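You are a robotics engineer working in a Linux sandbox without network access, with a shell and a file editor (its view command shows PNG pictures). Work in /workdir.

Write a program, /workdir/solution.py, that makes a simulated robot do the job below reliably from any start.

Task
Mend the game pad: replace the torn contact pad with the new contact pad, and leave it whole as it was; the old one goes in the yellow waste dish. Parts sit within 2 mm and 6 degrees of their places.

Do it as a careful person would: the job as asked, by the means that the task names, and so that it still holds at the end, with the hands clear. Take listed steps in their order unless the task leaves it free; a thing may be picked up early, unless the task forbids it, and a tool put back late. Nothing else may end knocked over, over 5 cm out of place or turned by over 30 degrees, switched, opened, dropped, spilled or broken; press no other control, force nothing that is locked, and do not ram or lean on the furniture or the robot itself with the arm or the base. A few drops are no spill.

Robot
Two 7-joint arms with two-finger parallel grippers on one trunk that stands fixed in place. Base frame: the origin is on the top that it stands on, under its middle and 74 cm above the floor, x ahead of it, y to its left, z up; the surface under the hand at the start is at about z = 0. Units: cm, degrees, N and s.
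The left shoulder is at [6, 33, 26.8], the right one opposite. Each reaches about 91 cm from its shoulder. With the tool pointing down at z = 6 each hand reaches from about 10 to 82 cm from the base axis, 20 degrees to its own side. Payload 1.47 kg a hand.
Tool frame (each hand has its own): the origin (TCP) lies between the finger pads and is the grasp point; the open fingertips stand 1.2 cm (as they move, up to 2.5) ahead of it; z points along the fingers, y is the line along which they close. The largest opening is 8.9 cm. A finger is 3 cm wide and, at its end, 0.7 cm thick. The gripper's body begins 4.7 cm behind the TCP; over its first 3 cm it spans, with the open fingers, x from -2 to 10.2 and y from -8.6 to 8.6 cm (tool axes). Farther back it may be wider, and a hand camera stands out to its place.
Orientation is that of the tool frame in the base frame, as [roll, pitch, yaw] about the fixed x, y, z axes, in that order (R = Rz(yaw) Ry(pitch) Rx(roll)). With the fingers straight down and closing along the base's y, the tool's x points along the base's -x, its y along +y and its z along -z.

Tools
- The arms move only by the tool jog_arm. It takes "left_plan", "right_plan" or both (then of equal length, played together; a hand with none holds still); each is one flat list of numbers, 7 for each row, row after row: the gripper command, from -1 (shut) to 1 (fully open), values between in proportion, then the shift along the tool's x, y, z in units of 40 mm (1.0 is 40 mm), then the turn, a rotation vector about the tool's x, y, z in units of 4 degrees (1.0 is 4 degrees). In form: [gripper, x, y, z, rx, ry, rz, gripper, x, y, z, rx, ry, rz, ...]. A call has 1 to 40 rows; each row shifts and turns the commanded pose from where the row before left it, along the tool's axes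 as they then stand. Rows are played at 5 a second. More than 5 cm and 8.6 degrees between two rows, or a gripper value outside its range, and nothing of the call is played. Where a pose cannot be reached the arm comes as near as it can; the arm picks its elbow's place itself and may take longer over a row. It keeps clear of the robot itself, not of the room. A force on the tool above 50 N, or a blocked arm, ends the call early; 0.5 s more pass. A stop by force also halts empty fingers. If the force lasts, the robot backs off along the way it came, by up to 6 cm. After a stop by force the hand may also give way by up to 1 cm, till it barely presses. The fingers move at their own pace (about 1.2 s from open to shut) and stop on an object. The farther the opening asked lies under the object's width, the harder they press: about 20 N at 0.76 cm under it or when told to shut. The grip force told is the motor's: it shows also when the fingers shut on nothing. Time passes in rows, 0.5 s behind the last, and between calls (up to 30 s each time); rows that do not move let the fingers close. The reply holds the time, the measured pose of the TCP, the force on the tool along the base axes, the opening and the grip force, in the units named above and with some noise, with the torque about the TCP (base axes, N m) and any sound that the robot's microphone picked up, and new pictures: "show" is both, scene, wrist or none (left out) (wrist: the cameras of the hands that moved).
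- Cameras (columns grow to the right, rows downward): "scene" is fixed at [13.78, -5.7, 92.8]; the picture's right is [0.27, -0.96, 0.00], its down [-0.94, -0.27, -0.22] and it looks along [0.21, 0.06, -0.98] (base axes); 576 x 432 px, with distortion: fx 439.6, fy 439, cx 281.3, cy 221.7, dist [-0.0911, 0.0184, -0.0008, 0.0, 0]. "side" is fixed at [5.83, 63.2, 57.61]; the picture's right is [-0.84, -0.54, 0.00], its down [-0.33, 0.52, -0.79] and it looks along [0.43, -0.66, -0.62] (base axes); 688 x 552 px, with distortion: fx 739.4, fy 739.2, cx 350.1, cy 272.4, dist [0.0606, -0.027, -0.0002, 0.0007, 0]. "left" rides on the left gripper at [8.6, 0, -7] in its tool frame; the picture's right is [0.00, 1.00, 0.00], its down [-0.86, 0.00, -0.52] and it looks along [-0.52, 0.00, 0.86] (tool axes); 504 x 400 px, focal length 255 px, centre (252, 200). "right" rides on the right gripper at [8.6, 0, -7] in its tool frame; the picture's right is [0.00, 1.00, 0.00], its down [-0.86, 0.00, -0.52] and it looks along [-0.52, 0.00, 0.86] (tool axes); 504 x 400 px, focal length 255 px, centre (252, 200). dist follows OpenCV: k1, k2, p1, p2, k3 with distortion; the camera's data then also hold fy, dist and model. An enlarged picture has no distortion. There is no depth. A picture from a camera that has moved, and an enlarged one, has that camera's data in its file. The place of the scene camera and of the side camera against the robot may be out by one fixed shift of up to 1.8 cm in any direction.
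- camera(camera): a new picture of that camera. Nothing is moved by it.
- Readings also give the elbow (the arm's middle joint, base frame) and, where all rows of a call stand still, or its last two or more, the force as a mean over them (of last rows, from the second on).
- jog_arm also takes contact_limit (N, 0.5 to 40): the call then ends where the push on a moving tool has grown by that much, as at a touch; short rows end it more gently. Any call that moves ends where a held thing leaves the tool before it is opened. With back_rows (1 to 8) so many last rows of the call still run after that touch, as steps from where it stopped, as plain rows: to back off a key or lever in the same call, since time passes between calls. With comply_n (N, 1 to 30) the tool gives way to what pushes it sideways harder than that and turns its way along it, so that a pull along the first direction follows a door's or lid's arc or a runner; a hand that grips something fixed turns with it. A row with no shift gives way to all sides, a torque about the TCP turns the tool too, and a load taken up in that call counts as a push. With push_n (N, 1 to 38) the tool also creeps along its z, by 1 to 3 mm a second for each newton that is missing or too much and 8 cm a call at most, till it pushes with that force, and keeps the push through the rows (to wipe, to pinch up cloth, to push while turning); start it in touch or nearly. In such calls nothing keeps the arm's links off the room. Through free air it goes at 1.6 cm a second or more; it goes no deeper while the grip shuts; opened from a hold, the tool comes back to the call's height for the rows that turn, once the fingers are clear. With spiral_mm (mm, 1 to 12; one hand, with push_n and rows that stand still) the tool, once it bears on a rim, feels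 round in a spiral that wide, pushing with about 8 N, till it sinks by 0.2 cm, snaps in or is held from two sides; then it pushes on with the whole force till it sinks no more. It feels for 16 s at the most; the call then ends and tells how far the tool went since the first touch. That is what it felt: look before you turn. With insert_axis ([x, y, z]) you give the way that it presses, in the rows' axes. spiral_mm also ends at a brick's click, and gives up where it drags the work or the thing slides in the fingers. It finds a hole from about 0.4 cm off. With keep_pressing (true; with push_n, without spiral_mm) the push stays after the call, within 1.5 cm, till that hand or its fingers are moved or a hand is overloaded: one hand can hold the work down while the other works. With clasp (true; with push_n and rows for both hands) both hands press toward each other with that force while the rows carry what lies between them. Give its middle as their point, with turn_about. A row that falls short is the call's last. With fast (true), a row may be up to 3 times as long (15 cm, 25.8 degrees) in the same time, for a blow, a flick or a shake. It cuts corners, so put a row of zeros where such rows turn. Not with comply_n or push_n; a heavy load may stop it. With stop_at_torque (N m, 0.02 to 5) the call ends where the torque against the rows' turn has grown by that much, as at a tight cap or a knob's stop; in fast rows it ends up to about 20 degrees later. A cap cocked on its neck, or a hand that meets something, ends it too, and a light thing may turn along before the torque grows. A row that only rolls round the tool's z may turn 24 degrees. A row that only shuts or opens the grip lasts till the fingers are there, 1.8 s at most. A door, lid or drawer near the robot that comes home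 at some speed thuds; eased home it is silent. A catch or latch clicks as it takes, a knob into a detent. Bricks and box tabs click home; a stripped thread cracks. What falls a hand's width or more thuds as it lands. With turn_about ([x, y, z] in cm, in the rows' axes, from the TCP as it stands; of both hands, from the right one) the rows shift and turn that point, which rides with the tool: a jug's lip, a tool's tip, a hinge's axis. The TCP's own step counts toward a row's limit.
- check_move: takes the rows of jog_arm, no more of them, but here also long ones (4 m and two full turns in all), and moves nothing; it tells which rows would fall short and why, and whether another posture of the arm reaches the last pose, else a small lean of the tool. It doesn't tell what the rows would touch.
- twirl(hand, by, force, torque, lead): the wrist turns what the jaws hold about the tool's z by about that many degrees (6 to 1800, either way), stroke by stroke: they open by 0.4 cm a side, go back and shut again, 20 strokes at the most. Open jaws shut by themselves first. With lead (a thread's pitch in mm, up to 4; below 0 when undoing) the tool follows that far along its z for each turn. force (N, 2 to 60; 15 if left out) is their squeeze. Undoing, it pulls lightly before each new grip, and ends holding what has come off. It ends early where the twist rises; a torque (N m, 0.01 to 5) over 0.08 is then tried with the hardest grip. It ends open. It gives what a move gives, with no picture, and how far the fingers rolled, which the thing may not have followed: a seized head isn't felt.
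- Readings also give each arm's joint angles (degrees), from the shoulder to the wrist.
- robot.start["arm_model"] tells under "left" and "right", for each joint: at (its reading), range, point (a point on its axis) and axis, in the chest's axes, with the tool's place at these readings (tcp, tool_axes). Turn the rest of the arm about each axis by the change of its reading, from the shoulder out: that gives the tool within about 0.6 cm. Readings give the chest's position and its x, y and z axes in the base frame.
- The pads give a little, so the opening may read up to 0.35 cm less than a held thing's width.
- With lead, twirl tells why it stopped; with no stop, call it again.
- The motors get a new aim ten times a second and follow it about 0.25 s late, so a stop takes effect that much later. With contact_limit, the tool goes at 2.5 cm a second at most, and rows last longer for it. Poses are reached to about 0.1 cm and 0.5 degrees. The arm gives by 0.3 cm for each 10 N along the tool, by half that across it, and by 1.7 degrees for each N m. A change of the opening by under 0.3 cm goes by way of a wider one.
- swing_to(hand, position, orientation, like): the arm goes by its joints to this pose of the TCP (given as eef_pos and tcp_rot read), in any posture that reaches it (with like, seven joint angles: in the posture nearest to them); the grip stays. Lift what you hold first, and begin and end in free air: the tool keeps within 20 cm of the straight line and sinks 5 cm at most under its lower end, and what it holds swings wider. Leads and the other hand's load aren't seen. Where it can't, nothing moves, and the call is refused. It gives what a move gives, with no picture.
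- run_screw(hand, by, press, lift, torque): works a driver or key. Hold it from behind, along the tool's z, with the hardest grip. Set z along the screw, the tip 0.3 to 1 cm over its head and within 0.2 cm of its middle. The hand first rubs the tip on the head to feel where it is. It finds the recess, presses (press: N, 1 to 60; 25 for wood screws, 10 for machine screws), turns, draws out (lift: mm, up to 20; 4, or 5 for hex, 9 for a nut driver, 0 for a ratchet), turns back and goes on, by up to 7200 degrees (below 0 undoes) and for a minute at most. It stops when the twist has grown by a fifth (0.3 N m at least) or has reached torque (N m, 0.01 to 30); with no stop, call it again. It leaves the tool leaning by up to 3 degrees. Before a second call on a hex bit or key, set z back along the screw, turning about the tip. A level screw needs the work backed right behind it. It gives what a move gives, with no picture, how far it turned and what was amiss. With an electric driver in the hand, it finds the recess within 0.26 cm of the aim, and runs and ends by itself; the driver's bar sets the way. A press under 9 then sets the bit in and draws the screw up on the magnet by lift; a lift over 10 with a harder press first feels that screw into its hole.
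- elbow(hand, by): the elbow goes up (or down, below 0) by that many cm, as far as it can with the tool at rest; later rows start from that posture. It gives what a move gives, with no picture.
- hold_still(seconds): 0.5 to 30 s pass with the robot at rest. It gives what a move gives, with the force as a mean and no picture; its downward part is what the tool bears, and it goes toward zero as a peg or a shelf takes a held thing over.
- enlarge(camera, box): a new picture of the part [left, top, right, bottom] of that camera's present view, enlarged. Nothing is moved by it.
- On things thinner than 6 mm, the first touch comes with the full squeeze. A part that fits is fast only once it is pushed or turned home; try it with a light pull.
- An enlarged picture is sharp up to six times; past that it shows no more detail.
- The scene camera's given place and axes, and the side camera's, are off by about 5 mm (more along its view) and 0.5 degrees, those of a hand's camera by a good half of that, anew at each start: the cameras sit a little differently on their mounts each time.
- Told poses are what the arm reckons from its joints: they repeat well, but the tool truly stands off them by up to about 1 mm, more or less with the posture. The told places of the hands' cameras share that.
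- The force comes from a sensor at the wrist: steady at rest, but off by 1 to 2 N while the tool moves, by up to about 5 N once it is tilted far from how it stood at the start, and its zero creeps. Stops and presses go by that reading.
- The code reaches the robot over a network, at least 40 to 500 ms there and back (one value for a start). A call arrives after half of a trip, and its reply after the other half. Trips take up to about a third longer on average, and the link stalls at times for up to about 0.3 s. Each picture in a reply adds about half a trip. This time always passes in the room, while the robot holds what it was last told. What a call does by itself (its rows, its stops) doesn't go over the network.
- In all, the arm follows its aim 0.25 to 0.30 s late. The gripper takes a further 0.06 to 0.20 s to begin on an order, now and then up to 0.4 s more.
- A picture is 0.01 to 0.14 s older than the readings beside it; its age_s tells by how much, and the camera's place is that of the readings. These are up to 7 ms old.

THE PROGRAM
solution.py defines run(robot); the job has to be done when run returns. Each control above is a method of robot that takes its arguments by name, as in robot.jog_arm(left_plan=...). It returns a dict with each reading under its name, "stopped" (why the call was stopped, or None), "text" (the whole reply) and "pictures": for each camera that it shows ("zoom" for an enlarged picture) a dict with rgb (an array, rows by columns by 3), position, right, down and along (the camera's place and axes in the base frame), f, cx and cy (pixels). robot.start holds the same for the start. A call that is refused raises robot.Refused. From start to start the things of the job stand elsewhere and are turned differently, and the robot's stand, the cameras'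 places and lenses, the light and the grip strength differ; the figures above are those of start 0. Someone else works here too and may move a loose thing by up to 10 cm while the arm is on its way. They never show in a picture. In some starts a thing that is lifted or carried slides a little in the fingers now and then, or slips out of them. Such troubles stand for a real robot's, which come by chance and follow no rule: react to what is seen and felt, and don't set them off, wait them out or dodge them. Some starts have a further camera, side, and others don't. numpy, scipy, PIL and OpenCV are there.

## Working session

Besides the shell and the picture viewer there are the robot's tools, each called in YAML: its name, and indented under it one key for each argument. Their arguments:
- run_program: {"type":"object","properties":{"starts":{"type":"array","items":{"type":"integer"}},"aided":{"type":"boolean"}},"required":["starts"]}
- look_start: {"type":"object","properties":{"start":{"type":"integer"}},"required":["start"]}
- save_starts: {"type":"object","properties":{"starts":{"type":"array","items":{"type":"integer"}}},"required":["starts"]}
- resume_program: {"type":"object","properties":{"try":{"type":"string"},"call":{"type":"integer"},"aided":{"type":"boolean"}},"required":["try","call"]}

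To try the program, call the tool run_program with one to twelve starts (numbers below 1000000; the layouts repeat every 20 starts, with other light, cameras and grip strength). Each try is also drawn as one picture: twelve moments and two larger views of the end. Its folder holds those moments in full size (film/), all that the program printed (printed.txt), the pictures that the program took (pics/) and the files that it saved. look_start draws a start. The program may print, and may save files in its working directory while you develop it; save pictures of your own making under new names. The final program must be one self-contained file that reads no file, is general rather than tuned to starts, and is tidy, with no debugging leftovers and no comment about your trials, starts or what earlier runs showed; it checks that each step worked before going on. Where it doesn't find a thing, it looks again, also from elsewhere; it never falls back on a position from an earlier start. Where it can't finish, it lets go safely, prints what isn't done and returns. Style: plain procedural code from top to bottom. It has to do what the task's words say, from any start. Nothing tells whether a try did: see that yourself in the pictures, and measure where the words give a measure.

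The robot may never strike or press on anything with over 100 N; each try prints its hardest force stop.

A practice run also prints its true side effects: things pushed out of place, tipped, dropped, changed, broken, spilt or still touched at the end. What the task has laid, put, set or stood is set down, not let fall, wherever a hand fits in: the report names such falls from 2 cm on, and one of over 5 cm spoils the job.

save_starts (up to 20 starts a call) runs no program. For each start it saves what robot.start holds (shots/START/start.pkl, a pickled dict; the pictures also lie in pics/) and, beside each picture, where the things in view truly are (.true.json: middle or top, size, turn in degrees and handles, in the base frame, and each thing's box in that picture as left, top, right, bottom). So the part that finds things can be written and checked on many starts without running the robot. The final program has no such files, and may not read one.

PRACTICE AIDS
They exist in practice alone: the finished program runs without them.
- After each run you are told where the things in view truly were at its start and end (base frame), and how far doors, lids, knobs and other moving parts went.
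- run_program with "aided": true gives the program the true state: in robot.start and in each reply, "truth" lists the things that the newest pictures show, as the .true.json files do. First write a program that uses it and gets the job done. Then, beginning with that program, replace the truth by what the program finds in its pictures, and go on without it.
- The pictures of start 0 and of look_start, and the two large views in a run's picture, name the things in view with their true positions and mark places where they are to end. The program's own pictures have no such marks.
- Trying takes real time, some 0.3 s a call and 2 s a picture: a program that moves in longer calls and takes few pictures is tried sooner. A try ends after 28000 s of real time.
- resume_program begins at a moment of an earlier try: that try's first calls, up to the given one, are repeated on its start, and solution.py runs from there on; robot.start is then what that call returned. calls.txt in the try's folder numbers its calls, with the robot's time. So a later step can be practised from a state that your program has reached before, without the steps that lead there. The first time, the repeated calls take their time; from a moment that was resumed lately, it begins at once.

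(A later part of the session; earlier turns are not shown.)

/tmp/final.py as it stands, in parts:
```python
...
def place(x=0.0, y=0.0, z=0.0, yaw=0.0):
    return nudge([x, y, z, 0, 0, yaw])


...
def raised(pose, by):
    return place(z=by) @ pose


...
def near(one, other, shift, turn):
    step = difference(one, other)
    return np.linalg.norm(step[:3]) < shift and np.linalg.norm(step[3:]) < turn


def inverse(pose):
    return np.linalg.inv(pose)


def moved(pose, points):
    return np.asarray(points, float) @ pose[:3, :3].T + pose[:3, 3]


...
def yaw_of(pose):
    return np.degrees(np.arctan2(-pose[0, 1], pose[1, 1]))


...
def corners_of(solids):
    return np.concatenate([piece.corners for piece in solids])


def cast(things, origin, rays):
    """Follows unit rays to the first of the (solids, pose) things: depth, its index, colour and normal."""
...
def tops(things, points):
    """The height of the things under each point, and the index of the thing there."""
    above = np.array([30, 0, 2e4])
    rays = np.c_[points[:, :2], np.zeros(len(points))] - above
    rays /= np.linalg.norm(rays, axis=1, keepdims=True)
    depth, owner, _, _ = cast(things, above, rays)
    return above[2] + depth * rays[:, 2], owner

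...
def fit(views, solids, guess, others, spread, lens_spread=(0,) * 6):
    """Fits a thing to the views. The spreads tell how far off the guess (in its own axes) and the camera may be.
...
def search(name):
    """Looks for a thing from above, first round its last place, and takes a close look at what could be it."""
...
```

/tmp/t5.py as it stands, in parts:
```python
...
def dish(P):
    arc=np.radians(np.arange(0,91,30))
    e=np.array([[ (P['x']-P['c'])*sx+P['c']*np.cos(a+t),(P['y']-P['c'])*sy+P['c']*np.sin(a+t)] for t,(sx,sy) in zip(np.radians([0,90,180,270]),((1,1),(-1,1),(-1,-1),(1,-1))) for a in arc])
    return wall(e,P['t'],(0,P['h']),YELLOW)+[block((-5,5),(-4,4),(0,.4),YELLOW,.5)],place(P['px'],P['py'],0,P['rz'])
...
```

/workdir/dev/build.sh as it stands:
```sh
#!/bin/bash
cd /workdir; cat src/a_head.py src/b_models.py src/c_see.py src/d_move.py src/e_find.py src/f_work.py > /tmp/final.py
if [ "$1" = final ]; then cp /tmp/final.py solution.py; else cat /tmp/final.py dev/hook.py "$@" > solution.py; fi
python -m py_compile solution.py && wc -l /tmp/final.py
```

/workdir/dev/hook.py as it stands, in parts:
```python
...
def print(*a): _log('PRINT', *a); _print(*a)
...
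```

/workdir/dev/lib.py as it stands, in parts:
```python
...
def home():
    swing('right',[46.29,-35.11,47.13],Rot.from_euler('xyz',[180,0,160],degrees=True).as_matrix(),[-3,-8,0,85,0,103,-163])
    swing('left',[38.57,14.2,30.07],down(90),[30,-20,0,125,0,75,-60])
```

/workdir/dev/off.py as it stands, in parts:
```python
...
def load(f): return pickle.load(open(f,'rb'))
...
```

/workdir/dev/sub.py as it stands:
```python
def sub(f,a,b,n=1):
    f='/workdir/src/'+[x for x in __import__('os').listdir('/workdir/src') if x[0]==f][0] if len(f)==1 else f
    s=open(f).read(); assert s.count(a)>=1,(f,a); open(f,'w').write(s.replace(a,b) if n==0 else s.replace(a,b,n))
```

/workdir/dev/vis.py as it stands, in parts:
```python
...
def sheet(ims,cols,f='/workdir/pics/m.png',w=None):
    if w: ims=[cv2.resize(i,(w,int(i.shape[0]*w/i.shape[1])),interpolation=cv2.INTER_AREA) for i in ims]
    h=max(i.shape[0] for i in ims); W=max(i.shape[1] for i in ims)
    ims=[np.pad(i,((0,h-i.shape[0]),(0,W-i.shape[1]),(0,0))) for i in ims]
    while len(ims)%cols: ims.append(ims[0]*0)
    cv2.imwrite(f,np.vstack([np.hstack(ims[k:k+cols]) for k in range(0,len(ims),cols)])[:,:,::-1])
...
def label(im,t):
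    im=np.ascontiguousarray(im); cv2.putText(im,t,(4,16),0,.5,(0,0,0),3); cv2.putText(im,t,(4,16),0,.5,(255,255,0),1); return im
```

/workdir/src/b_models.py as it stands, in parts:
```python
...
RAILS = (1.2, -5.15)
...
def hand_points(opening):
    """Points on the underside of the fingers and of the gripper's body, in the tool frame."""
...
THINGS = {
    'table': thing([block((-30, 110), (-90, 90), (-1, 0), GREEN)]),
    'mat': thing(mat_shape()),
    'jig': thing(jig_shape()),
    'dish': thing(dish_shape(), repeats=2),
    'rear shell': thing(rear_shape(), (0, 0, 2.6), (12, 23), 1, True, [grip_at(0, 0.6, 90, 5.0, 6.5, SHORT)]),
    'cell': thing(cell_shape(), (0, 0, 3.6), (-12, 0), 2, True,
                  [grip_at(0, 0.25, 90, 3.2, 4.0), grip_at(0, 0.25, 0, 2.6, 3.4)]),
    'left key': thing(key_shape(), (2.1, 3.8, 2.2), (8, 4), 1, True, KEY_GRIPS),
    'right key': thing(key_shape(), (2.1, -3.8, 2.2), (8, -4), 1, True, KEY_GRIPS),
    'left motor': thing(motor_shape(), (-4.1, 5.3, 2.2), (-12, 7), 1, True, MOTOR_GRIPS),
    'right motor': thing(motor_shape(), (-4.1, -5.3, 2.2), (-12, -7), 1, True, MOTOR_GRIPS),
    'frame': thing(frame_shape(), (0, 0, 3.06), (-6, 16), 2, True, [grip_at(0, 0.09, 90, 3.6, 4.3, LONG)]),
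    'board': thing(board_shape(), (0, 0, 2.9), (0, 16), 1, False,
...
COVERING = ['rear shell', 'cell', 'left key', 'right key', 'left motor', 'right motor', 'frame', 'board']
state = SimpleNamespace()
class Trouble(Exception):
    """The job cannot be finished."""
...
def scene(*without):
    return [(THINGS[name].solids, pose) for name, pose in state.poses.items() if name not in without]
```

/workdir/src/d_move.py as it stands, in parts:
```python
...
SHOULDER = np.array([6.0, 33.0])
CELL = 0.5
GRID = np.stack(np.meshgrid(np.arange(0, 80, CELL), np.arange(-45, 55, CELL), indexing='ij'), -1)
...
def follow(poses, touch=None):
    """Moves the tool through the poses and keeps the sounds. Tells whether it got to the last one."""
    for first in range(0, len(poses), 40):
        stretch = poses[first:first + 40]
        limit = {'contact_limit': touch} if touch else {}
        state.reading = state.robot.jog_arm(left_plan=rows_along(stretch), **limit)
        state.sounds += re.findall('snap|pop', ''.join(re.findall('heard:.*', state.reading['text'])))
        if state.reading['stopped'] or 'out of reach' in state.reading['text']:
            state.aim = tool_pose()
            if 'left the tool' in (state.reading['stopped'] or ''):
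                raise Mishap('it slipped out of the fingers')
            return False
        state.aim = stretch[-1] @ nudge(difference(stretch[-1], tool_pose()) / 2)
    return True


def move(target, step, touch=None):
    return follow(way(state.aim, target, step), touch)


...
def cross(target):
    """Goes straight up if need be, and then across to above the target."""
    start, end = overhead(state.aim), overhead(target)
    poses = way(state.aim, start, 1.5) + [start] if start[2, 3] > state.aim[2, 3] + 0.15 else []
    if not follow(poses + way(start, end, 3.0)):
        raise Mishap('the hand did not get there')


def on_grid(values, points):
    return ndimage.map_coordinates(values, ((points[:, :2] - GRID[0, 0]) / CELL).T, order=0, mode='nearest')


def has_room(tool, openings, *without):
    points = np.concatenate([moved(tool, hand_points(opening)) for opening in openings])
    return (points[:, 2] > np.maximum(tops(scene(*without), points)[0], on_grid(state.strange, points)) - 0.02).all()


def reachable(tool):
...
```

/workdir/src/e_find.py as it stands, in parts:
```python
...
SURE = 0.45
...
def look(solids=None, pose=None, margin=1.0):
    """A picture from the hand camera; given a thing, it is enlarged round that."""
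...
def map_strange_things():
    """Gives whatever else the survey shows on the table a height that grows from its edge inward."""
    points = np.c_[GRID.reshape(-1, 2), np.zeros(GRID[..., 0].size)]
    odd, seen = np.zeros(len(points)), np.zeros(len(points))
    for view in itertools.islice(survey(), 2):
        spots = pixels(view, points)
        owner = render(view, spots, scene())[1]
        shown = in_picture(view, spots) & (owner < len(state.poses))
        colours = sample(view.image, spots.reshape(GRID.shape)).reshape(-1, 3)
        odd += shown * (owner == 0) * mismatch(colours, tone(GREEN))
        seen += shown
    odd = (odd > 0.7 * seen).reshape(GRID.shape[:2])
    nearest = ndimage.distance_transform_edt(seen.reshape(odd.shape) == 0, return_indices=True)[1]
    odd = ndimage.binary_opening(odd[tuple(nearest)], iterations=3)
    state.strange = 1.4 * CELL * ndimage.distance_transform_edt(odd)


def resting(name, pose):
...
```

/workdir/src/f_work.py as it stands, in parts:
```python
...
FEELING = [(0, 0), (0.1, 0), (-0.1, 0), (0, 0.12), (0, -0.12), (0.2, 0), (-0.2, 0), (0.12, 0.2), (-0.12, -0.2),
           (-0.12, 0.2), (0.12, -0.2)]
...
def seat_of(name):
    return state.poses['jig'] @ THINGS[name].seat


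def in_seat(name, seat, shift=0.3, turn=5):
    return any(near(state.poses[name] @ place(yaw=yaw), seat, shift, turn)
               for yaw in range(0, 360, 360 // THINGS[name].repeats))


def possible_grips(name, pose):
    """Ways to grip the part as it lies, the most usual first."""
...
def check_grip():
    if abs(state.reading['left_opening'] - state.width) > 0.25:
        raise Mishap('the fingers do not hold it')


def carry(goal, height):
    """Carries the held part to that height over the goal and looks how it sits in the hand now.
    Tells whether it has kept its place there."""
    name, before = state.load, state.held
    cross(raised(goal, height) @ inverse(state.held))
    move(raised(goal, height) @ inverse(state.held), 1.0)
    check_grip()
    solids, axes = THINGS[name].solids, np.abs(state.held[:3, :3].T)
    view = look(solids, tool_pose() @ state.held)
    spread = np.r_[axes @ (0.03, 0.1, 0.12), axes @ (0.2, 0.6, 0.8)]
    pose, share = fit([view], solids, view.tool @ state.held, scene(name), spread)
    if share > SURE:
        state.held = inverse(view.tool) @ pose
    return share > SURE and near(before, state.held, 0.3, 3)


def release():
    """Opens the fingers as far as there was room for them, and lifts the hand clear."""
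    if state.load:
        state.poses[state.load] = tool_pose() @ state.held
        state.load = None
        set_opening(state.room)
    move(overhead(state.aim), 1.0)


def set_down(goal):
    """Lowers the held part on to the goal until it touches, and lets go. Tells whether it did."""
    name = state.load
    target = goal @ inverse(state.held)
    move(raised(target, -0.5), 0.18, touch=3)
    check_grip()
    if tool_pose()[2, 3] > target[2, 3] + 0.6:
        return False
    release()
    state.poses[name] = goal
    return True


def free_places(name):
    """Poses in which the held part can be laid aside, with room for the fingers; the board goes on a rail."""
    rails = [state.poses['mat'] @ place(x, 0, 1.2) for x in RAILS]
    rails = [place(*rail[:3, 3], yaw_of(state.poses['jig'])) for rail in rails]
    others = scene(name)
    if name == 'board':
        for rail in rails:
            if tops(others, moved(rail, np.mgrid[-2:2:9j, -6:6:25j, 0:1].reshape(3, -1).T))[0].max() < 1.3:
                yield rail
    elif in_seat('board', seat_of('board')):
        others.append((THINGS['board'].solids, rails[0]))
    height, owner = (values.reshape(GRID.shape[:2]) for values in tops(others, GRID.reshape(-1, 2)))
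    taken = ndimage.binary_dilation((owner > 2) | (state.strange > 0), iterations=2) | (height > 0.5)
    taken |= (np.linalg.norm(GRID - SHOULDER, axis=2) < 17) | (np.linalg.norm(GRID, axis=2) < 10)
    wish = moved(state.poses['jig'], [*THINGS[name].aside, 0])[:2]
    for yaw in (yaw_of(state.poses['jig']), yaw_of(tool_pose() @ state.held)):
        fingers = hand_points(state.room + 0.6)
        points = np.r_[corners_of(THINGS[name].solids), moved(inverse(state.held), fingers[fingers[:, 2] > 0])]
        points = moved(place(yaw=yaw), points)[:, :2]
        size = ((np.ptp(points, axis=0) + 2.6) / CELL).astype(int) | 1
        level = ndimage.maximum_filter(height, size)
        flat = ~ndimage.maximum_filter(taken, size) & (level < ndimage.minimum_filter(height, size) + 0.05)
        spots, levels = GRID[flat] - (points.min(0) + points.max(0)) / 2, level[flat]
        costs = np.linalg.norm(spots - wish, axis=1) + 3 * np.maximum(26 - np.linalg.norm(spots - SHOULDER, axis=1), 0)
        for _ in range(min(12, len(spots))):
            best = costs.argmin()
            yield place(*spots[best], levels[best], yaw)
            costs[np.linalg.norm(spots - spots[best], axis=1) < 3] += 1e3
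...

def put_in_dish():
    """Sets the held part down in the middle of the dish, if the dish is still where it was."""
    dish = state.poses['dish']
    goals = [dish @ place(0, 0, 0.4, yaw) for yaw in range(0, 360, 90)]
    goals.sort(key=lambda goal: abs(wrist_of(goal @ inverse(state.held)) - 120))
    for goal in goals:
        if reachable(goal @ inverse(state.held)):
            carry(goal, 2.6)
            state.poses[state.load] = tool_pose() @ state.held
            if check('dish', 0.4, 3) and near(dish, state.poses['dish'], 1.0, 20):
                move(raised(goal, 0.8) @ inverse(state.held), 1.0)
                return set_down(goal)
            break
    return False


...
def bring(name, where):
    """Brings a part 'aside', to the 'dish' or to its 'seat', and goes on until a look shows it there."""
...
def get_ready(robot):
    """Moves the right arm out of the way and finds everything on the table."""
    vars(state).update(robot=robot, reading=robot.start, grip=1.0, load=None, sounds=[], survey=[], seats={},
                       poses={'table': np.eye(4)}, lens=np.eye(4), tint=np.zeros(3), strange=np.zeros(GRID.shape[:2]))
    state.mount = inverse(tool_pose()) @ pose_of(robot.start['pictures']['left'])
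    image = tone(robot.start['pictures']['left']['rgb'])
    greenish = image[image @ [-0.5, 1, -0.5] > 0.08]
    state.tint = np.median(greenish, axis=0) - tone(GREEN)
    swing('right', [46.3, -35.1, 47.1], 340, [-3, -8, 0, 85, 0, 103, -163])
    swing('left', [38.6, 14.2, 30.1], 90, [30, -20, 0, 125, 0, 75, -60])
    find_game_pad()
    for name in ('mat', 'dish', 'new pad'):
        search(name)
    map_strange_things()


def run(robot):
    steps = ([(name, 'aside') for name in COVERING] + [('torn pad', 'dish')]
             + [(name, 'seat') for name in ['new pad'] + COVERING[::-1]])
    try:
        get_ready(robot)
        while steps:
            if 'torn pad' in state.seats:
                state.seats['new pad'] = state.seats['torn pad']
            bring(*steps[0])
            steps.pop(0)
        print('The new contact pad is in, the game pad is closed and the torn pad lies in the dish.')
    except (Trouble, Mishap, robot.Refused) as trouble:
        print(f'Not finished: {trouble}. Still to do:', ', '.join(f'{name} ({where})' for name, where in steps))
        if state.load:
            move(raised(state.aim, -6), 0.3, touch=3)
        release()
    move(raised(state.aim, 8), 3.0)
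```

View /workdir/pics/m.png

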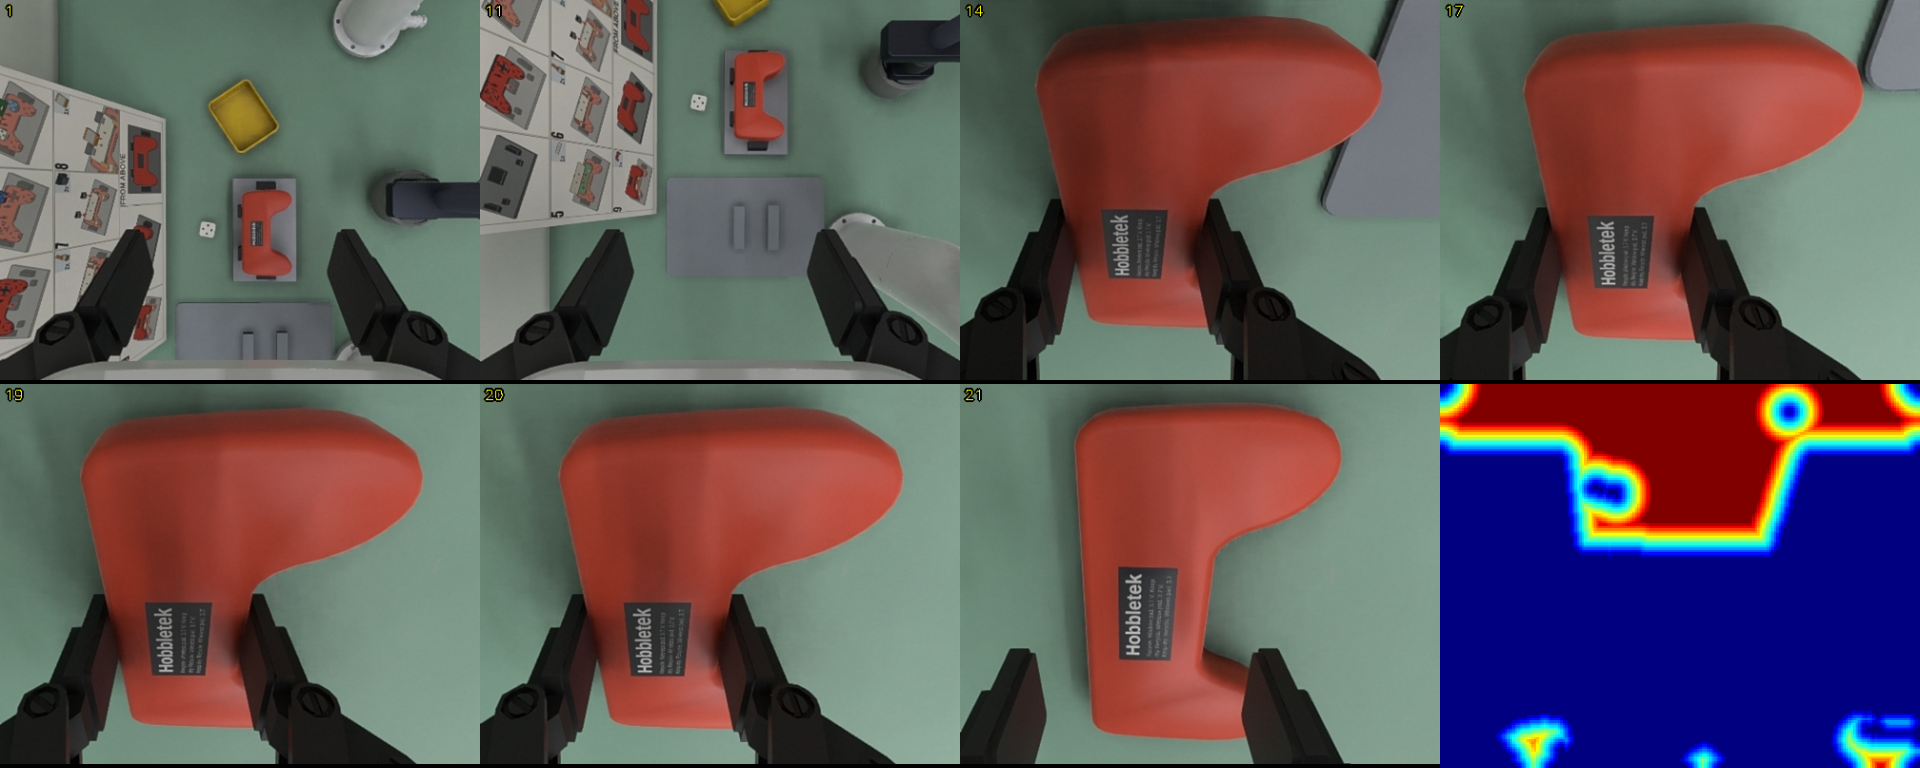

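```bash
cd /workdir && cat > /tmp/e.py <<'E'
exec(open('/workdir/dev/sub.py').read())
def cut(f,a,b,new):
    f='/workdir/src/'+[x for x in __import__('os').listdir('/workdir/src') if x[0]==f][0]
    s=open(f).read(); i=s.index(a); j=s.index(b,i) if b else len(s); open(f,'w').write(s[:i]+new+s[j:])
open('/workdir/dev/sub.py','a').write('''
def cut(f,a,b,new):
    f='/workdir/src/'+[x for x in __import__('os').listdir('/workdir/src') if x[0]==f][0]
    s=open(f).read(); i=s.index(a); j=s.index(b,i) if b else len(s); open(f,'w').write(s[:i]+new+s[j:])
''')
sub('e','''    """Gives whatever else the survey shows on the table a height that grows from its edge inward."""''',
 '''    """Marks whatever else the survey shows on the table. What stands beyond the game pad, as the leaflet
    does, is taken to rise steeply from its near edge."""''')
sub('e','''    odd = ndimage.binary_opening(odd[tuple(nearest)], iterations=3)
    state.strange = 1.4 * CELL * ndimage.distance_transform_edt(odd)
''','''    odd = ndimage.binary_opening(odd[tuple(nearest)], iterations=3)
    ramp = 1.4 * CELL * np.cumsum(odd & (GRID[..., 0] > state.poses['jig'][0, 3]), axis=0)
    state.strange = np.maximum(ndimage.maximum_filter1d(ramp, 7, axis=1), 0.5 * odd)
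''')
sub('d','''        state.sounds += re.findall('snap|pop', ''.join(re.findall('heard:.*', state.reading['text'])))
''','''        for sound in re.findall('snap|pop', ''.join(re.findall('heard:.*', state.reading['text']))):
            state.snapped = max(0, state.snapped + (1 if sound == 'snap' else -1))
            state.sound = sound
''')
sub('d','and keeps the sounds','and counts the parts that snap in or pop out')
cut('f','def carry(','def release','''def carry(goal, height):
    """Carries the held part to that height over the goal, and looks on the way how it sits in the hand.
    Tells whether it has kept its place there."""
    solids, others, axes = THINGS[state.load].solids, scene(state.load), np.abs(state.held[:3, :3].T)
    cross(raised(goal, height) @ inverse(state.held))
    check_grip()
    view = look(solids, tool_pose() @ state.held)
    expected = view.tool @ state.held
    pose, share = fit([view], solids, expected, others, (0.08, 0.08, 0, 0, 0, 1))
    slid, slid_share = fit([view], solids, expected, others, np.r_[axes @ (0.4, 0.05, 0.4), axes @ (0.3, 5, 1)])
    kept = share > max(SURE, slid_share - 0.12) and near(expected, pose, 0.15, 2)
    if kept or slid_share > SURE:
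        state.held = inverse(view.tool) @ (pose if kept else slid)
    if kept:
        move(raised(goal, height) @ inverse(state.held), 1.0)
    return kept


''')
cut('f','def set_down(','def put_in_dish','''def set_down(goal):
    """Lowers the held part on to the goal until it touches, and lets go. Tells whether it did."""
    name, target = state.load, goal @ inverse(state.held)
    if not near(target, state.aim, 1.3, 3):
        move(raised(target, 1.0), 0.5, touch=4)
    move(raised(target, -0.6), 0.18, touch=3)
    check_grip()
    if tool_pose()[2, 3] > target[2, 3] + 0.6:
        return False
    release()
    state.poses[name] = goal
    return True


def footprint(points, margin):
    """A mask over the grid's cells, round the middle one, that covers the points with a margin."""
    cells = np.rint(points[:, 1::-1] / CELL).astype(np.int32)
    half = int(np.abs(cells).max() + margin / CELL) + 1
    mask = cv2.fillConvexPoly(np.zeros((2 * half + 1,) * 2, np.uint8), cv2.convexHull(cells + half), 1)
    return (CELL * ndimage.distance_transform_edt(1 - mask) <= margin).astype(np.uint8)


def free_places(name):
    """Poses in which the held part can be laid aside, with room for the fingers. The board is too thin
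    to be gripped well on a flat surface, so it goes on a rail of the mat."""
    others, square = scene(name), yaw_of(state.poses['jig'])
    rails = [place(*moved(state.poses['mat'], [x, 0, 1.2]), square) for x in RAILS]
    if name == 'board':
        for rail in rails:
            if tops(others, moved(rail, np.mgrid[-2:2:9j, -6:6:25j, 0:1].reshape(3, -1).T))[0].max() < 1.3:
                yield rail
    elif in_seat('board', seat_of('board')):
        others.append((THINGS['board'].solids, rails[0]))
    height = tops(others, GRID.reshape(-1, 2))[0].reshape(GRID.shape[:2]).astype(np.float32)
    height[(state.strange > 0) | (np.linalg.norm(GRID, axis=2) < 7)] = 9
    height[ndimage.binary_dilation(height > 0.5, iterations=2)] = 9
    wish = moved(state.poses['jig'], [*THINGS[name].aside, 0])[:2]
    fingers = hand_points(state.room + 0.6)
    fingers = moved(inverse(state.held), fingers[fingers[:, 2] > 0])
    for yaw in (square, yaw_of(tool_pose() @ state.held)):
        corners = moved(place(yaw=yaw), corners_of(THINGS[name].solids))
        level = cv2.erode(height, footprint(corners, 0.4))
        flat = cv2.dilate(height, footprint(np.r_[corners, moved(place(yaw=yaw), fingers)], 0.6)) < level + 0.05
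        spots, levels = GRID[flat & (level < 1)], level[flat & (level < 1)]
        costs = np.linalg.norm(spots - wish, axis=1) + 3 * np.maximum(25 - np.linalg.norm(spots - SHOULDER, axis=1), 0)
        for _ in range(min(15, len(spots))):
            best = costs.argmin()
            yield place(*spots[best], levels[best], yaw)
            costs[np.linalg.norm(spots - spots[best], axis=1) < 3] += 1e3


def lay_aside():
    name = state.load
    for goal in free_places(name):
        tool = goal @ inverse(state.held)
        if has_room(tool, [state.room], name) and reachable(tool):
            carry(goal, 1.0)
            if set_down(goal):
                return
    raise Trouble(f'there is no place to lay the {name}')


def insert():
    """Lowers the held part into its seat, feeling round where it catches. Tells whether it went home."""
    name = state.load
    seat = state.seats[name]
    for x, y in FEELING:
        target = seat @ place(x, y) @ inverse(state.held)
        if (x, y) != (0, 0):
            clear = tool_pose()[2, 3] + 0.35
            move(raised(state.aim, 0.35), 0.4)
            move(raised(target, clear - target[2, 3]), 0.4)
        state.sound = None
        move(raised(target, -0.45), 0.15, touch=3)
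        if tool_pose()[2, 3] < target[2, 3] + 0.3 and state.sound != 'snap':
            move(raised(target, -0.65), 0.11, touch=8)
        check_grip()
        down = tool_pose()[2, 3] < target[2, 3] + 0.2
        if down and (state.sound == 'snap' or not THINGS[name].snaps):
            move(raised(state.aim, -0.11), 0.2)
            release()
            state.poses[name] = seat
            return state.sound != 'pop'
    return False


''')
sub('f','''                move(raised(goal, 0.8) @ inverse(state.held), 1.0)
''','')
sub('f','load=None, sounds=[], survey','load=None, snapped=0, survey')
cut('f','def run(robot)',None,'''def put_together():
    """Seats the parts in their order. If one has popped out again meanwhile, goes back as far as that one."""
    order, count = ['new pad'] + COVERING[::-1], 0
    state.seats['new pad'] = state.seats['torn pad']
    for _ in range(40):
        if state.snapped < sum(THINGS[name].snaps for name in order[:count]):
            count -= 1
            print(f'A part has come loose; taking the {order[count]} off again')
            bring(order[count], 'aside')
        elif count < len(order):
            bring(order[count], 'seat')
            count += 1
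        else:
            return
    raise Trouble('the parts do not stay in their seats')


def run(robot):
    to_do = ['open the game pad', 'put the torn pad in the dish', 'fit the new pad and close the game pad']
    try:
        get_ready(robot)
        for name in COVERING:
            bring(name, 'aside')
        to_do.pop(0)
        bring('torn pad', 'dish')
        to_do.pop(0)
        put_together()
        print('The new contact pad is in, the game pad is closed and the torn pad lies in the dish.')
    except (Trouble, Mishap, robot.Refused) as trouble:
        print(f'Stopped: {trouble}. Not done:', '; '.join(to_do))
        if state.load:
            move(raised(state.aim, -6), 0.3, touch=3)
        release()
    move(raised(state.aim, 8), 3.0)
''')
E
python /tmp/e.py; dev/build.sh; cat > /tmp/t.py <<'E'
exec(open('/workdir/dev/vis.py').read())
exec(open('/workdir/src/d_move.py').read()); exec(open('/workdir/src/e_find.py').read()); exec(open('/workdir/src/f_work.py').read())
ims=[]
for s in range(20):
    t=json.load(open(glob.glob('shots/%d/pics/*scene*.true.json'%s)[0])); t=t if isinstance(t,list) else t.get('things',t)
    T={x['name']:x for x in t}
    for f in glob.glob('shots/%d/pics/*.true.json'%s):
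        t=json.load(open(f)); t=t if isinstance(t,list) else t.get('things',t)
        for x in t: T.setdefault(x['name'],x)
    m=T['parts mat']['centre']; J=place(m[0]-.2,m[1]-23.5)
    state.poses={'table':np.eye(4),'jig':J,'mat':place(*m[:2]),'dish':place(*T['waste dish']['centre'][:2],0,T['waste dish']['yaw']),'new pad':place(*T['new contact pad']['centre'][:2],0,T['new contact pad']['yaw'])}
    for n in COVERING+['torn pad']: state.poses[n]=seat_of(n)
    state.strange=np.maximum(GRID[...,0]-J[0,3]-16.7,0)*1.4*(abs(GRID[...,1]-J[1,3])<27)+.5*(np.linalg.norm(GRID-SHOULDER,axis=2)<7)
    for n in COVERING:
        g=possible_grips(n,seat_of(n))[0]; state.held=inverse(g.hold); state.room=g.opening
        tool_pose=lambda: g.tool
        for goal in free_places(n):
            if has_room(goal@g.hold,[g.opening],n): break
        state.poses[n]=goal
    P=np.stack(np.meshgrid(np.arange(58,5,-.2),np.arange(52,-30,-.2),indexing='ij'),-1)
    d,o,c,_=cast(scene(),np.array([30,0,2e4]),(lambda r:r/np.linalg.norm(r,axis=1,keepdims=True))(np.c_[P.reshape(-1,2),np.zeros(P.size//2)]-[30,0,2e4]))
    im=c.reshape(*P.shape[:2],3).astype(np.uint8); im[(on_grid(state.strange,P.reshape(-1,2))>0).reshape(P.shape[:2])]=230
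    im[abs(np.linalg.norm(P-SHOULDER,axis=2)-21)<.15]=0
    ims.append(label(im,str(s)))
sheet(ims,4)
E
time python /tmp/t.py
```

```text
1096 /tmp/final.py
real	0m5.547s
user	0m10.398s
sys	0m0.208s
```

View /workdir/pics/m.png

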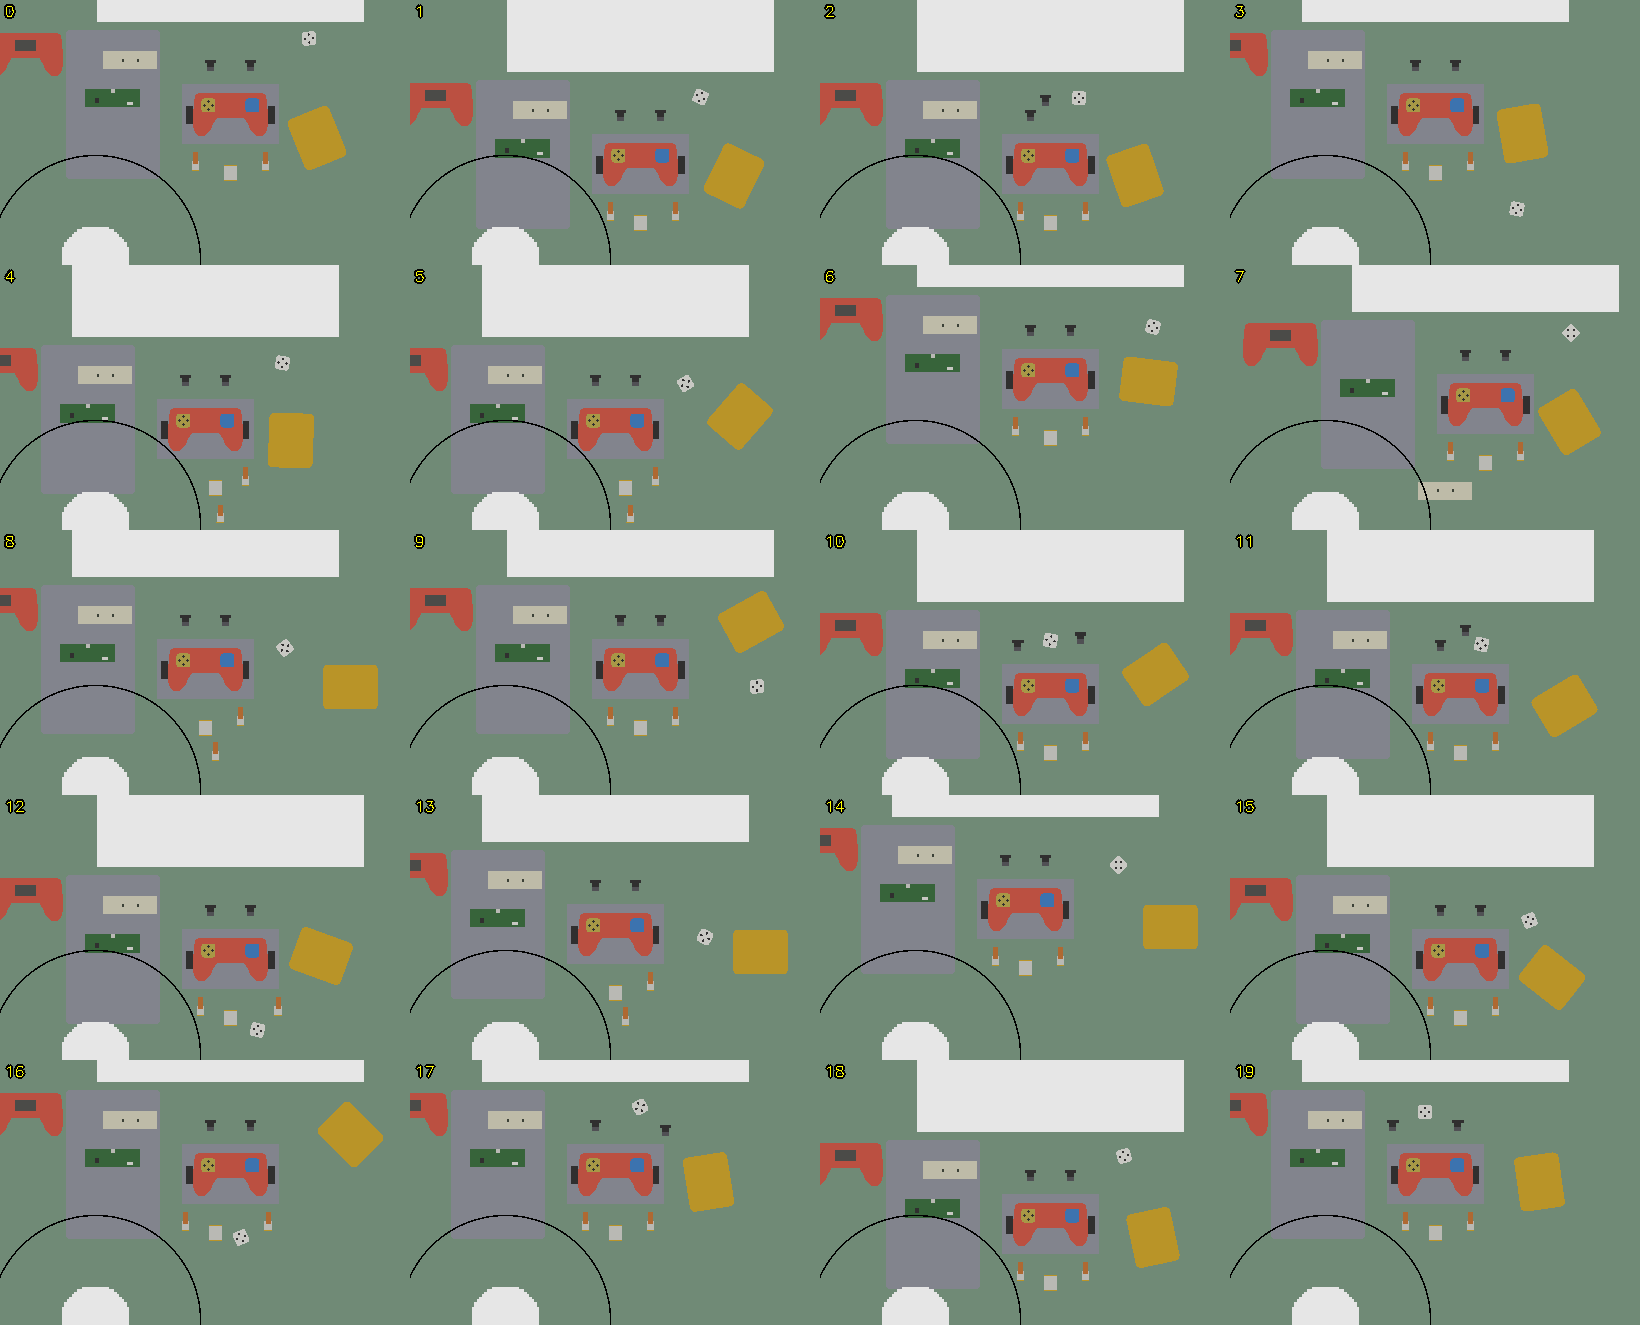

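```bash
cd /workdir && cat > /tmp/e.py <<'E'
exec(open('/workdir/dev/sub.py').read())
sub('f','''    height[(state.strange > 0) | (np.linalg.norm(GRID, axis=2) < 7)] = 9
    height[ndimage.binary_dilation(height > 0.5, iterations=2)] = 9
''','''    height[ndimage.binary_dilation(height > 0.5, iterations=2) | (np.linalg.norm(GRID, axis=2) < 8)] = 9
''')
sub('f','''        spots, levels = GRID[flat & (level < 1)], level[flat & (level < 1)]
''','''        flat &= (level < 1) & (cv2.dilate(state.strange, footprint(corners, 1.5)) == 0)
        spots, levels = GRID[flat], level[flat]
''')
sub('b',"(0, 0, 3.6), (-12, 0)","(0, 0, 3.6), (11, 0)")
sub('b',"(8, 4), 1, True","(7.5, 6.5), 1, True")
sub('b',"(8, -4), 1, True","(7.5, -6.5), 1, True")
sub('b',"(-12, 7), 1, True","(12, 10), 1, True")
sub('b',"(-12, -7), 1, True","(-12, -10), 1, True")
sub('b',"(-6, 16), 2, True","(-13.5, 0), 2, True")
sub('b',"(12, 23), 1, True","(11.5, 23.5), 1, True")
E
python /tmp/e.py; dev/build.sh; python /tmp/t.py; cp /tmp/t.py dev/places.py
```

```text
1096 /tmp/final.py
```

View /workdir/pics/m.png

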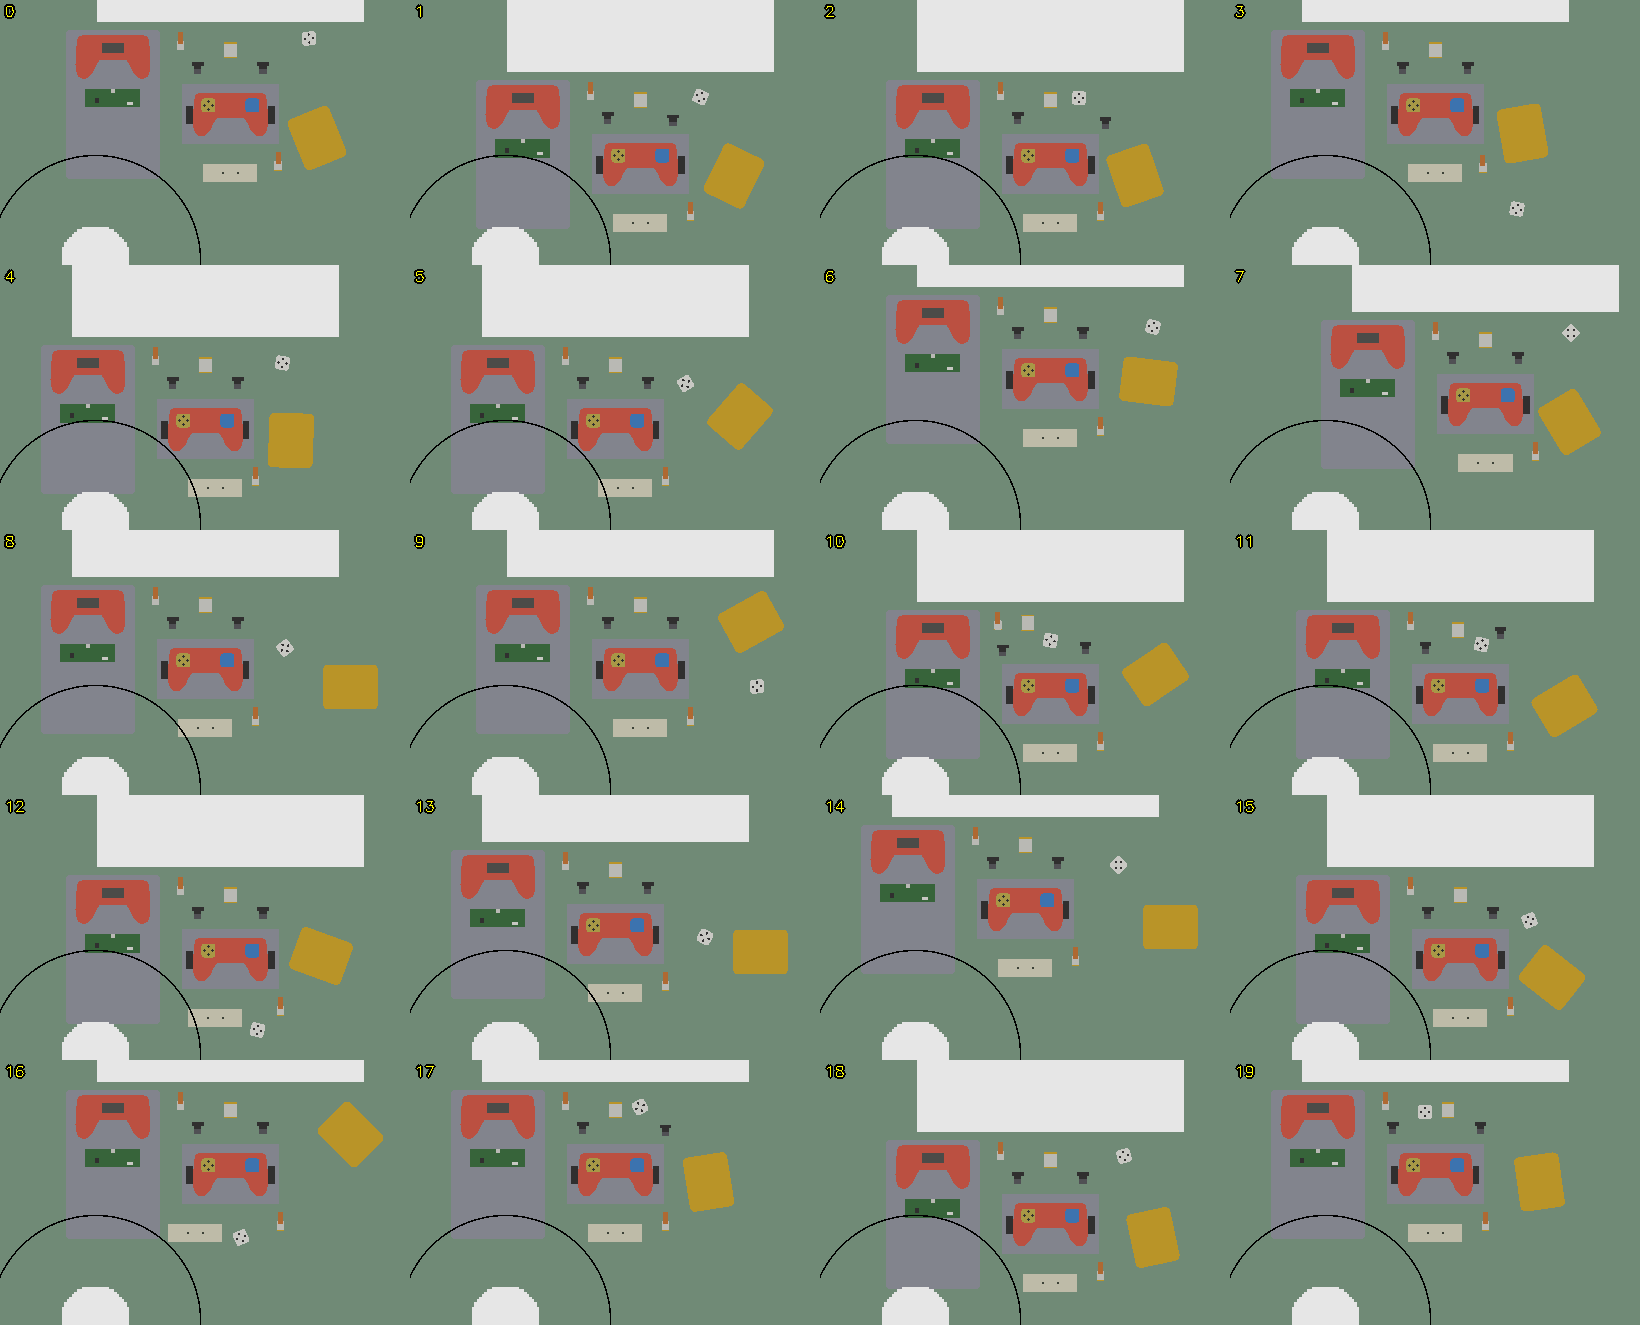

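```bash
cd /workdir && cat > dev/sum.py <<'E'
import sys,glob,re
# compact summary of logs: only the unusual
for d in sorted(sum([glob.glob('/workdir/runs/%s*'%a) for a in sys.argv[1:]],[]),key=lambda d:(d.split('/')[-1][:3],int(re.findall(r'start(\d+)',d)[0]))):
    try: L=open(d+'/log.txt').read().split('\n')
    except FileNotFoundError: continue
    out=[]; cur=''; ins=None; tries={}; insearch=False
    for l in L:
        s=l.strip(); ind=len(l)-len(l.lstrip())
        if s.startswith('bring'): cur=re.sub(r' t=.*','',s[6:])
        if s.startswith('search'): 
            insearch=ind
            if cur and 'dish' not in s: out.append('SEARCH %s'%s[7:])
        elif insearch is not False and ind<=insearch: insearch=False
        if s.startswith('insert'): ins=[]
        elif ins is not None:
            if s.startswith('move'):
                m=re.search(r'touch (\S+) (\S+) off \S+ \S+ (\S+)',s); snd=''.join(w[0] for w in re.findall('SNAP|POP',s))
                ins.append(('%s%s'%('' if m[1]=='3' else '+' if m[1]=='8' else '~',('%.2f'%(float(m[3])-(.45 if m[1]=='3' else .65))).replace('0.','.') if m[1]!='None' else ''))+snd)
            else:
                if sum(x[0] not in '+~' for x in ins)>1 or 'True' not in s or 'P' in ''.join(ins): out.append('%s: %s %s'%(cur[:-5],' '.join(ins),'' if 'True' in s else 'FAIL'))
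                ins=None
        if s.startswith('PRINT') and 'new contact pad is in' not in s: out.append(s[6:120])
        if s.startswith('fit') and insearch is False:
            sh=float(re.search(r'share (\S+)',s)[1])
            if sh<.5: out.append('low %s'%s[4:s.index('(')])
        if s=='-> False' and prev.startswith('fit'): out.append('slid '+cur+' '+prev[4:8])
        if 'Error' in s: out.append(s)
        if s.startswith('END'): out.append(s)
        prev=s
    print(d.split('/')[-1],'OK' if any('new contact pad is in' in l for l in L) else 'FAILED','|',' | '.join(out))
E
python dev/sum.py 020
```

```text
020_start10 OK | low v024 cell share 0.47  | board: .66 -.11 +-.11  | right key: -.13S ~P FAIL | right key: .61P -.20S  | END t=565 cpu=18
```

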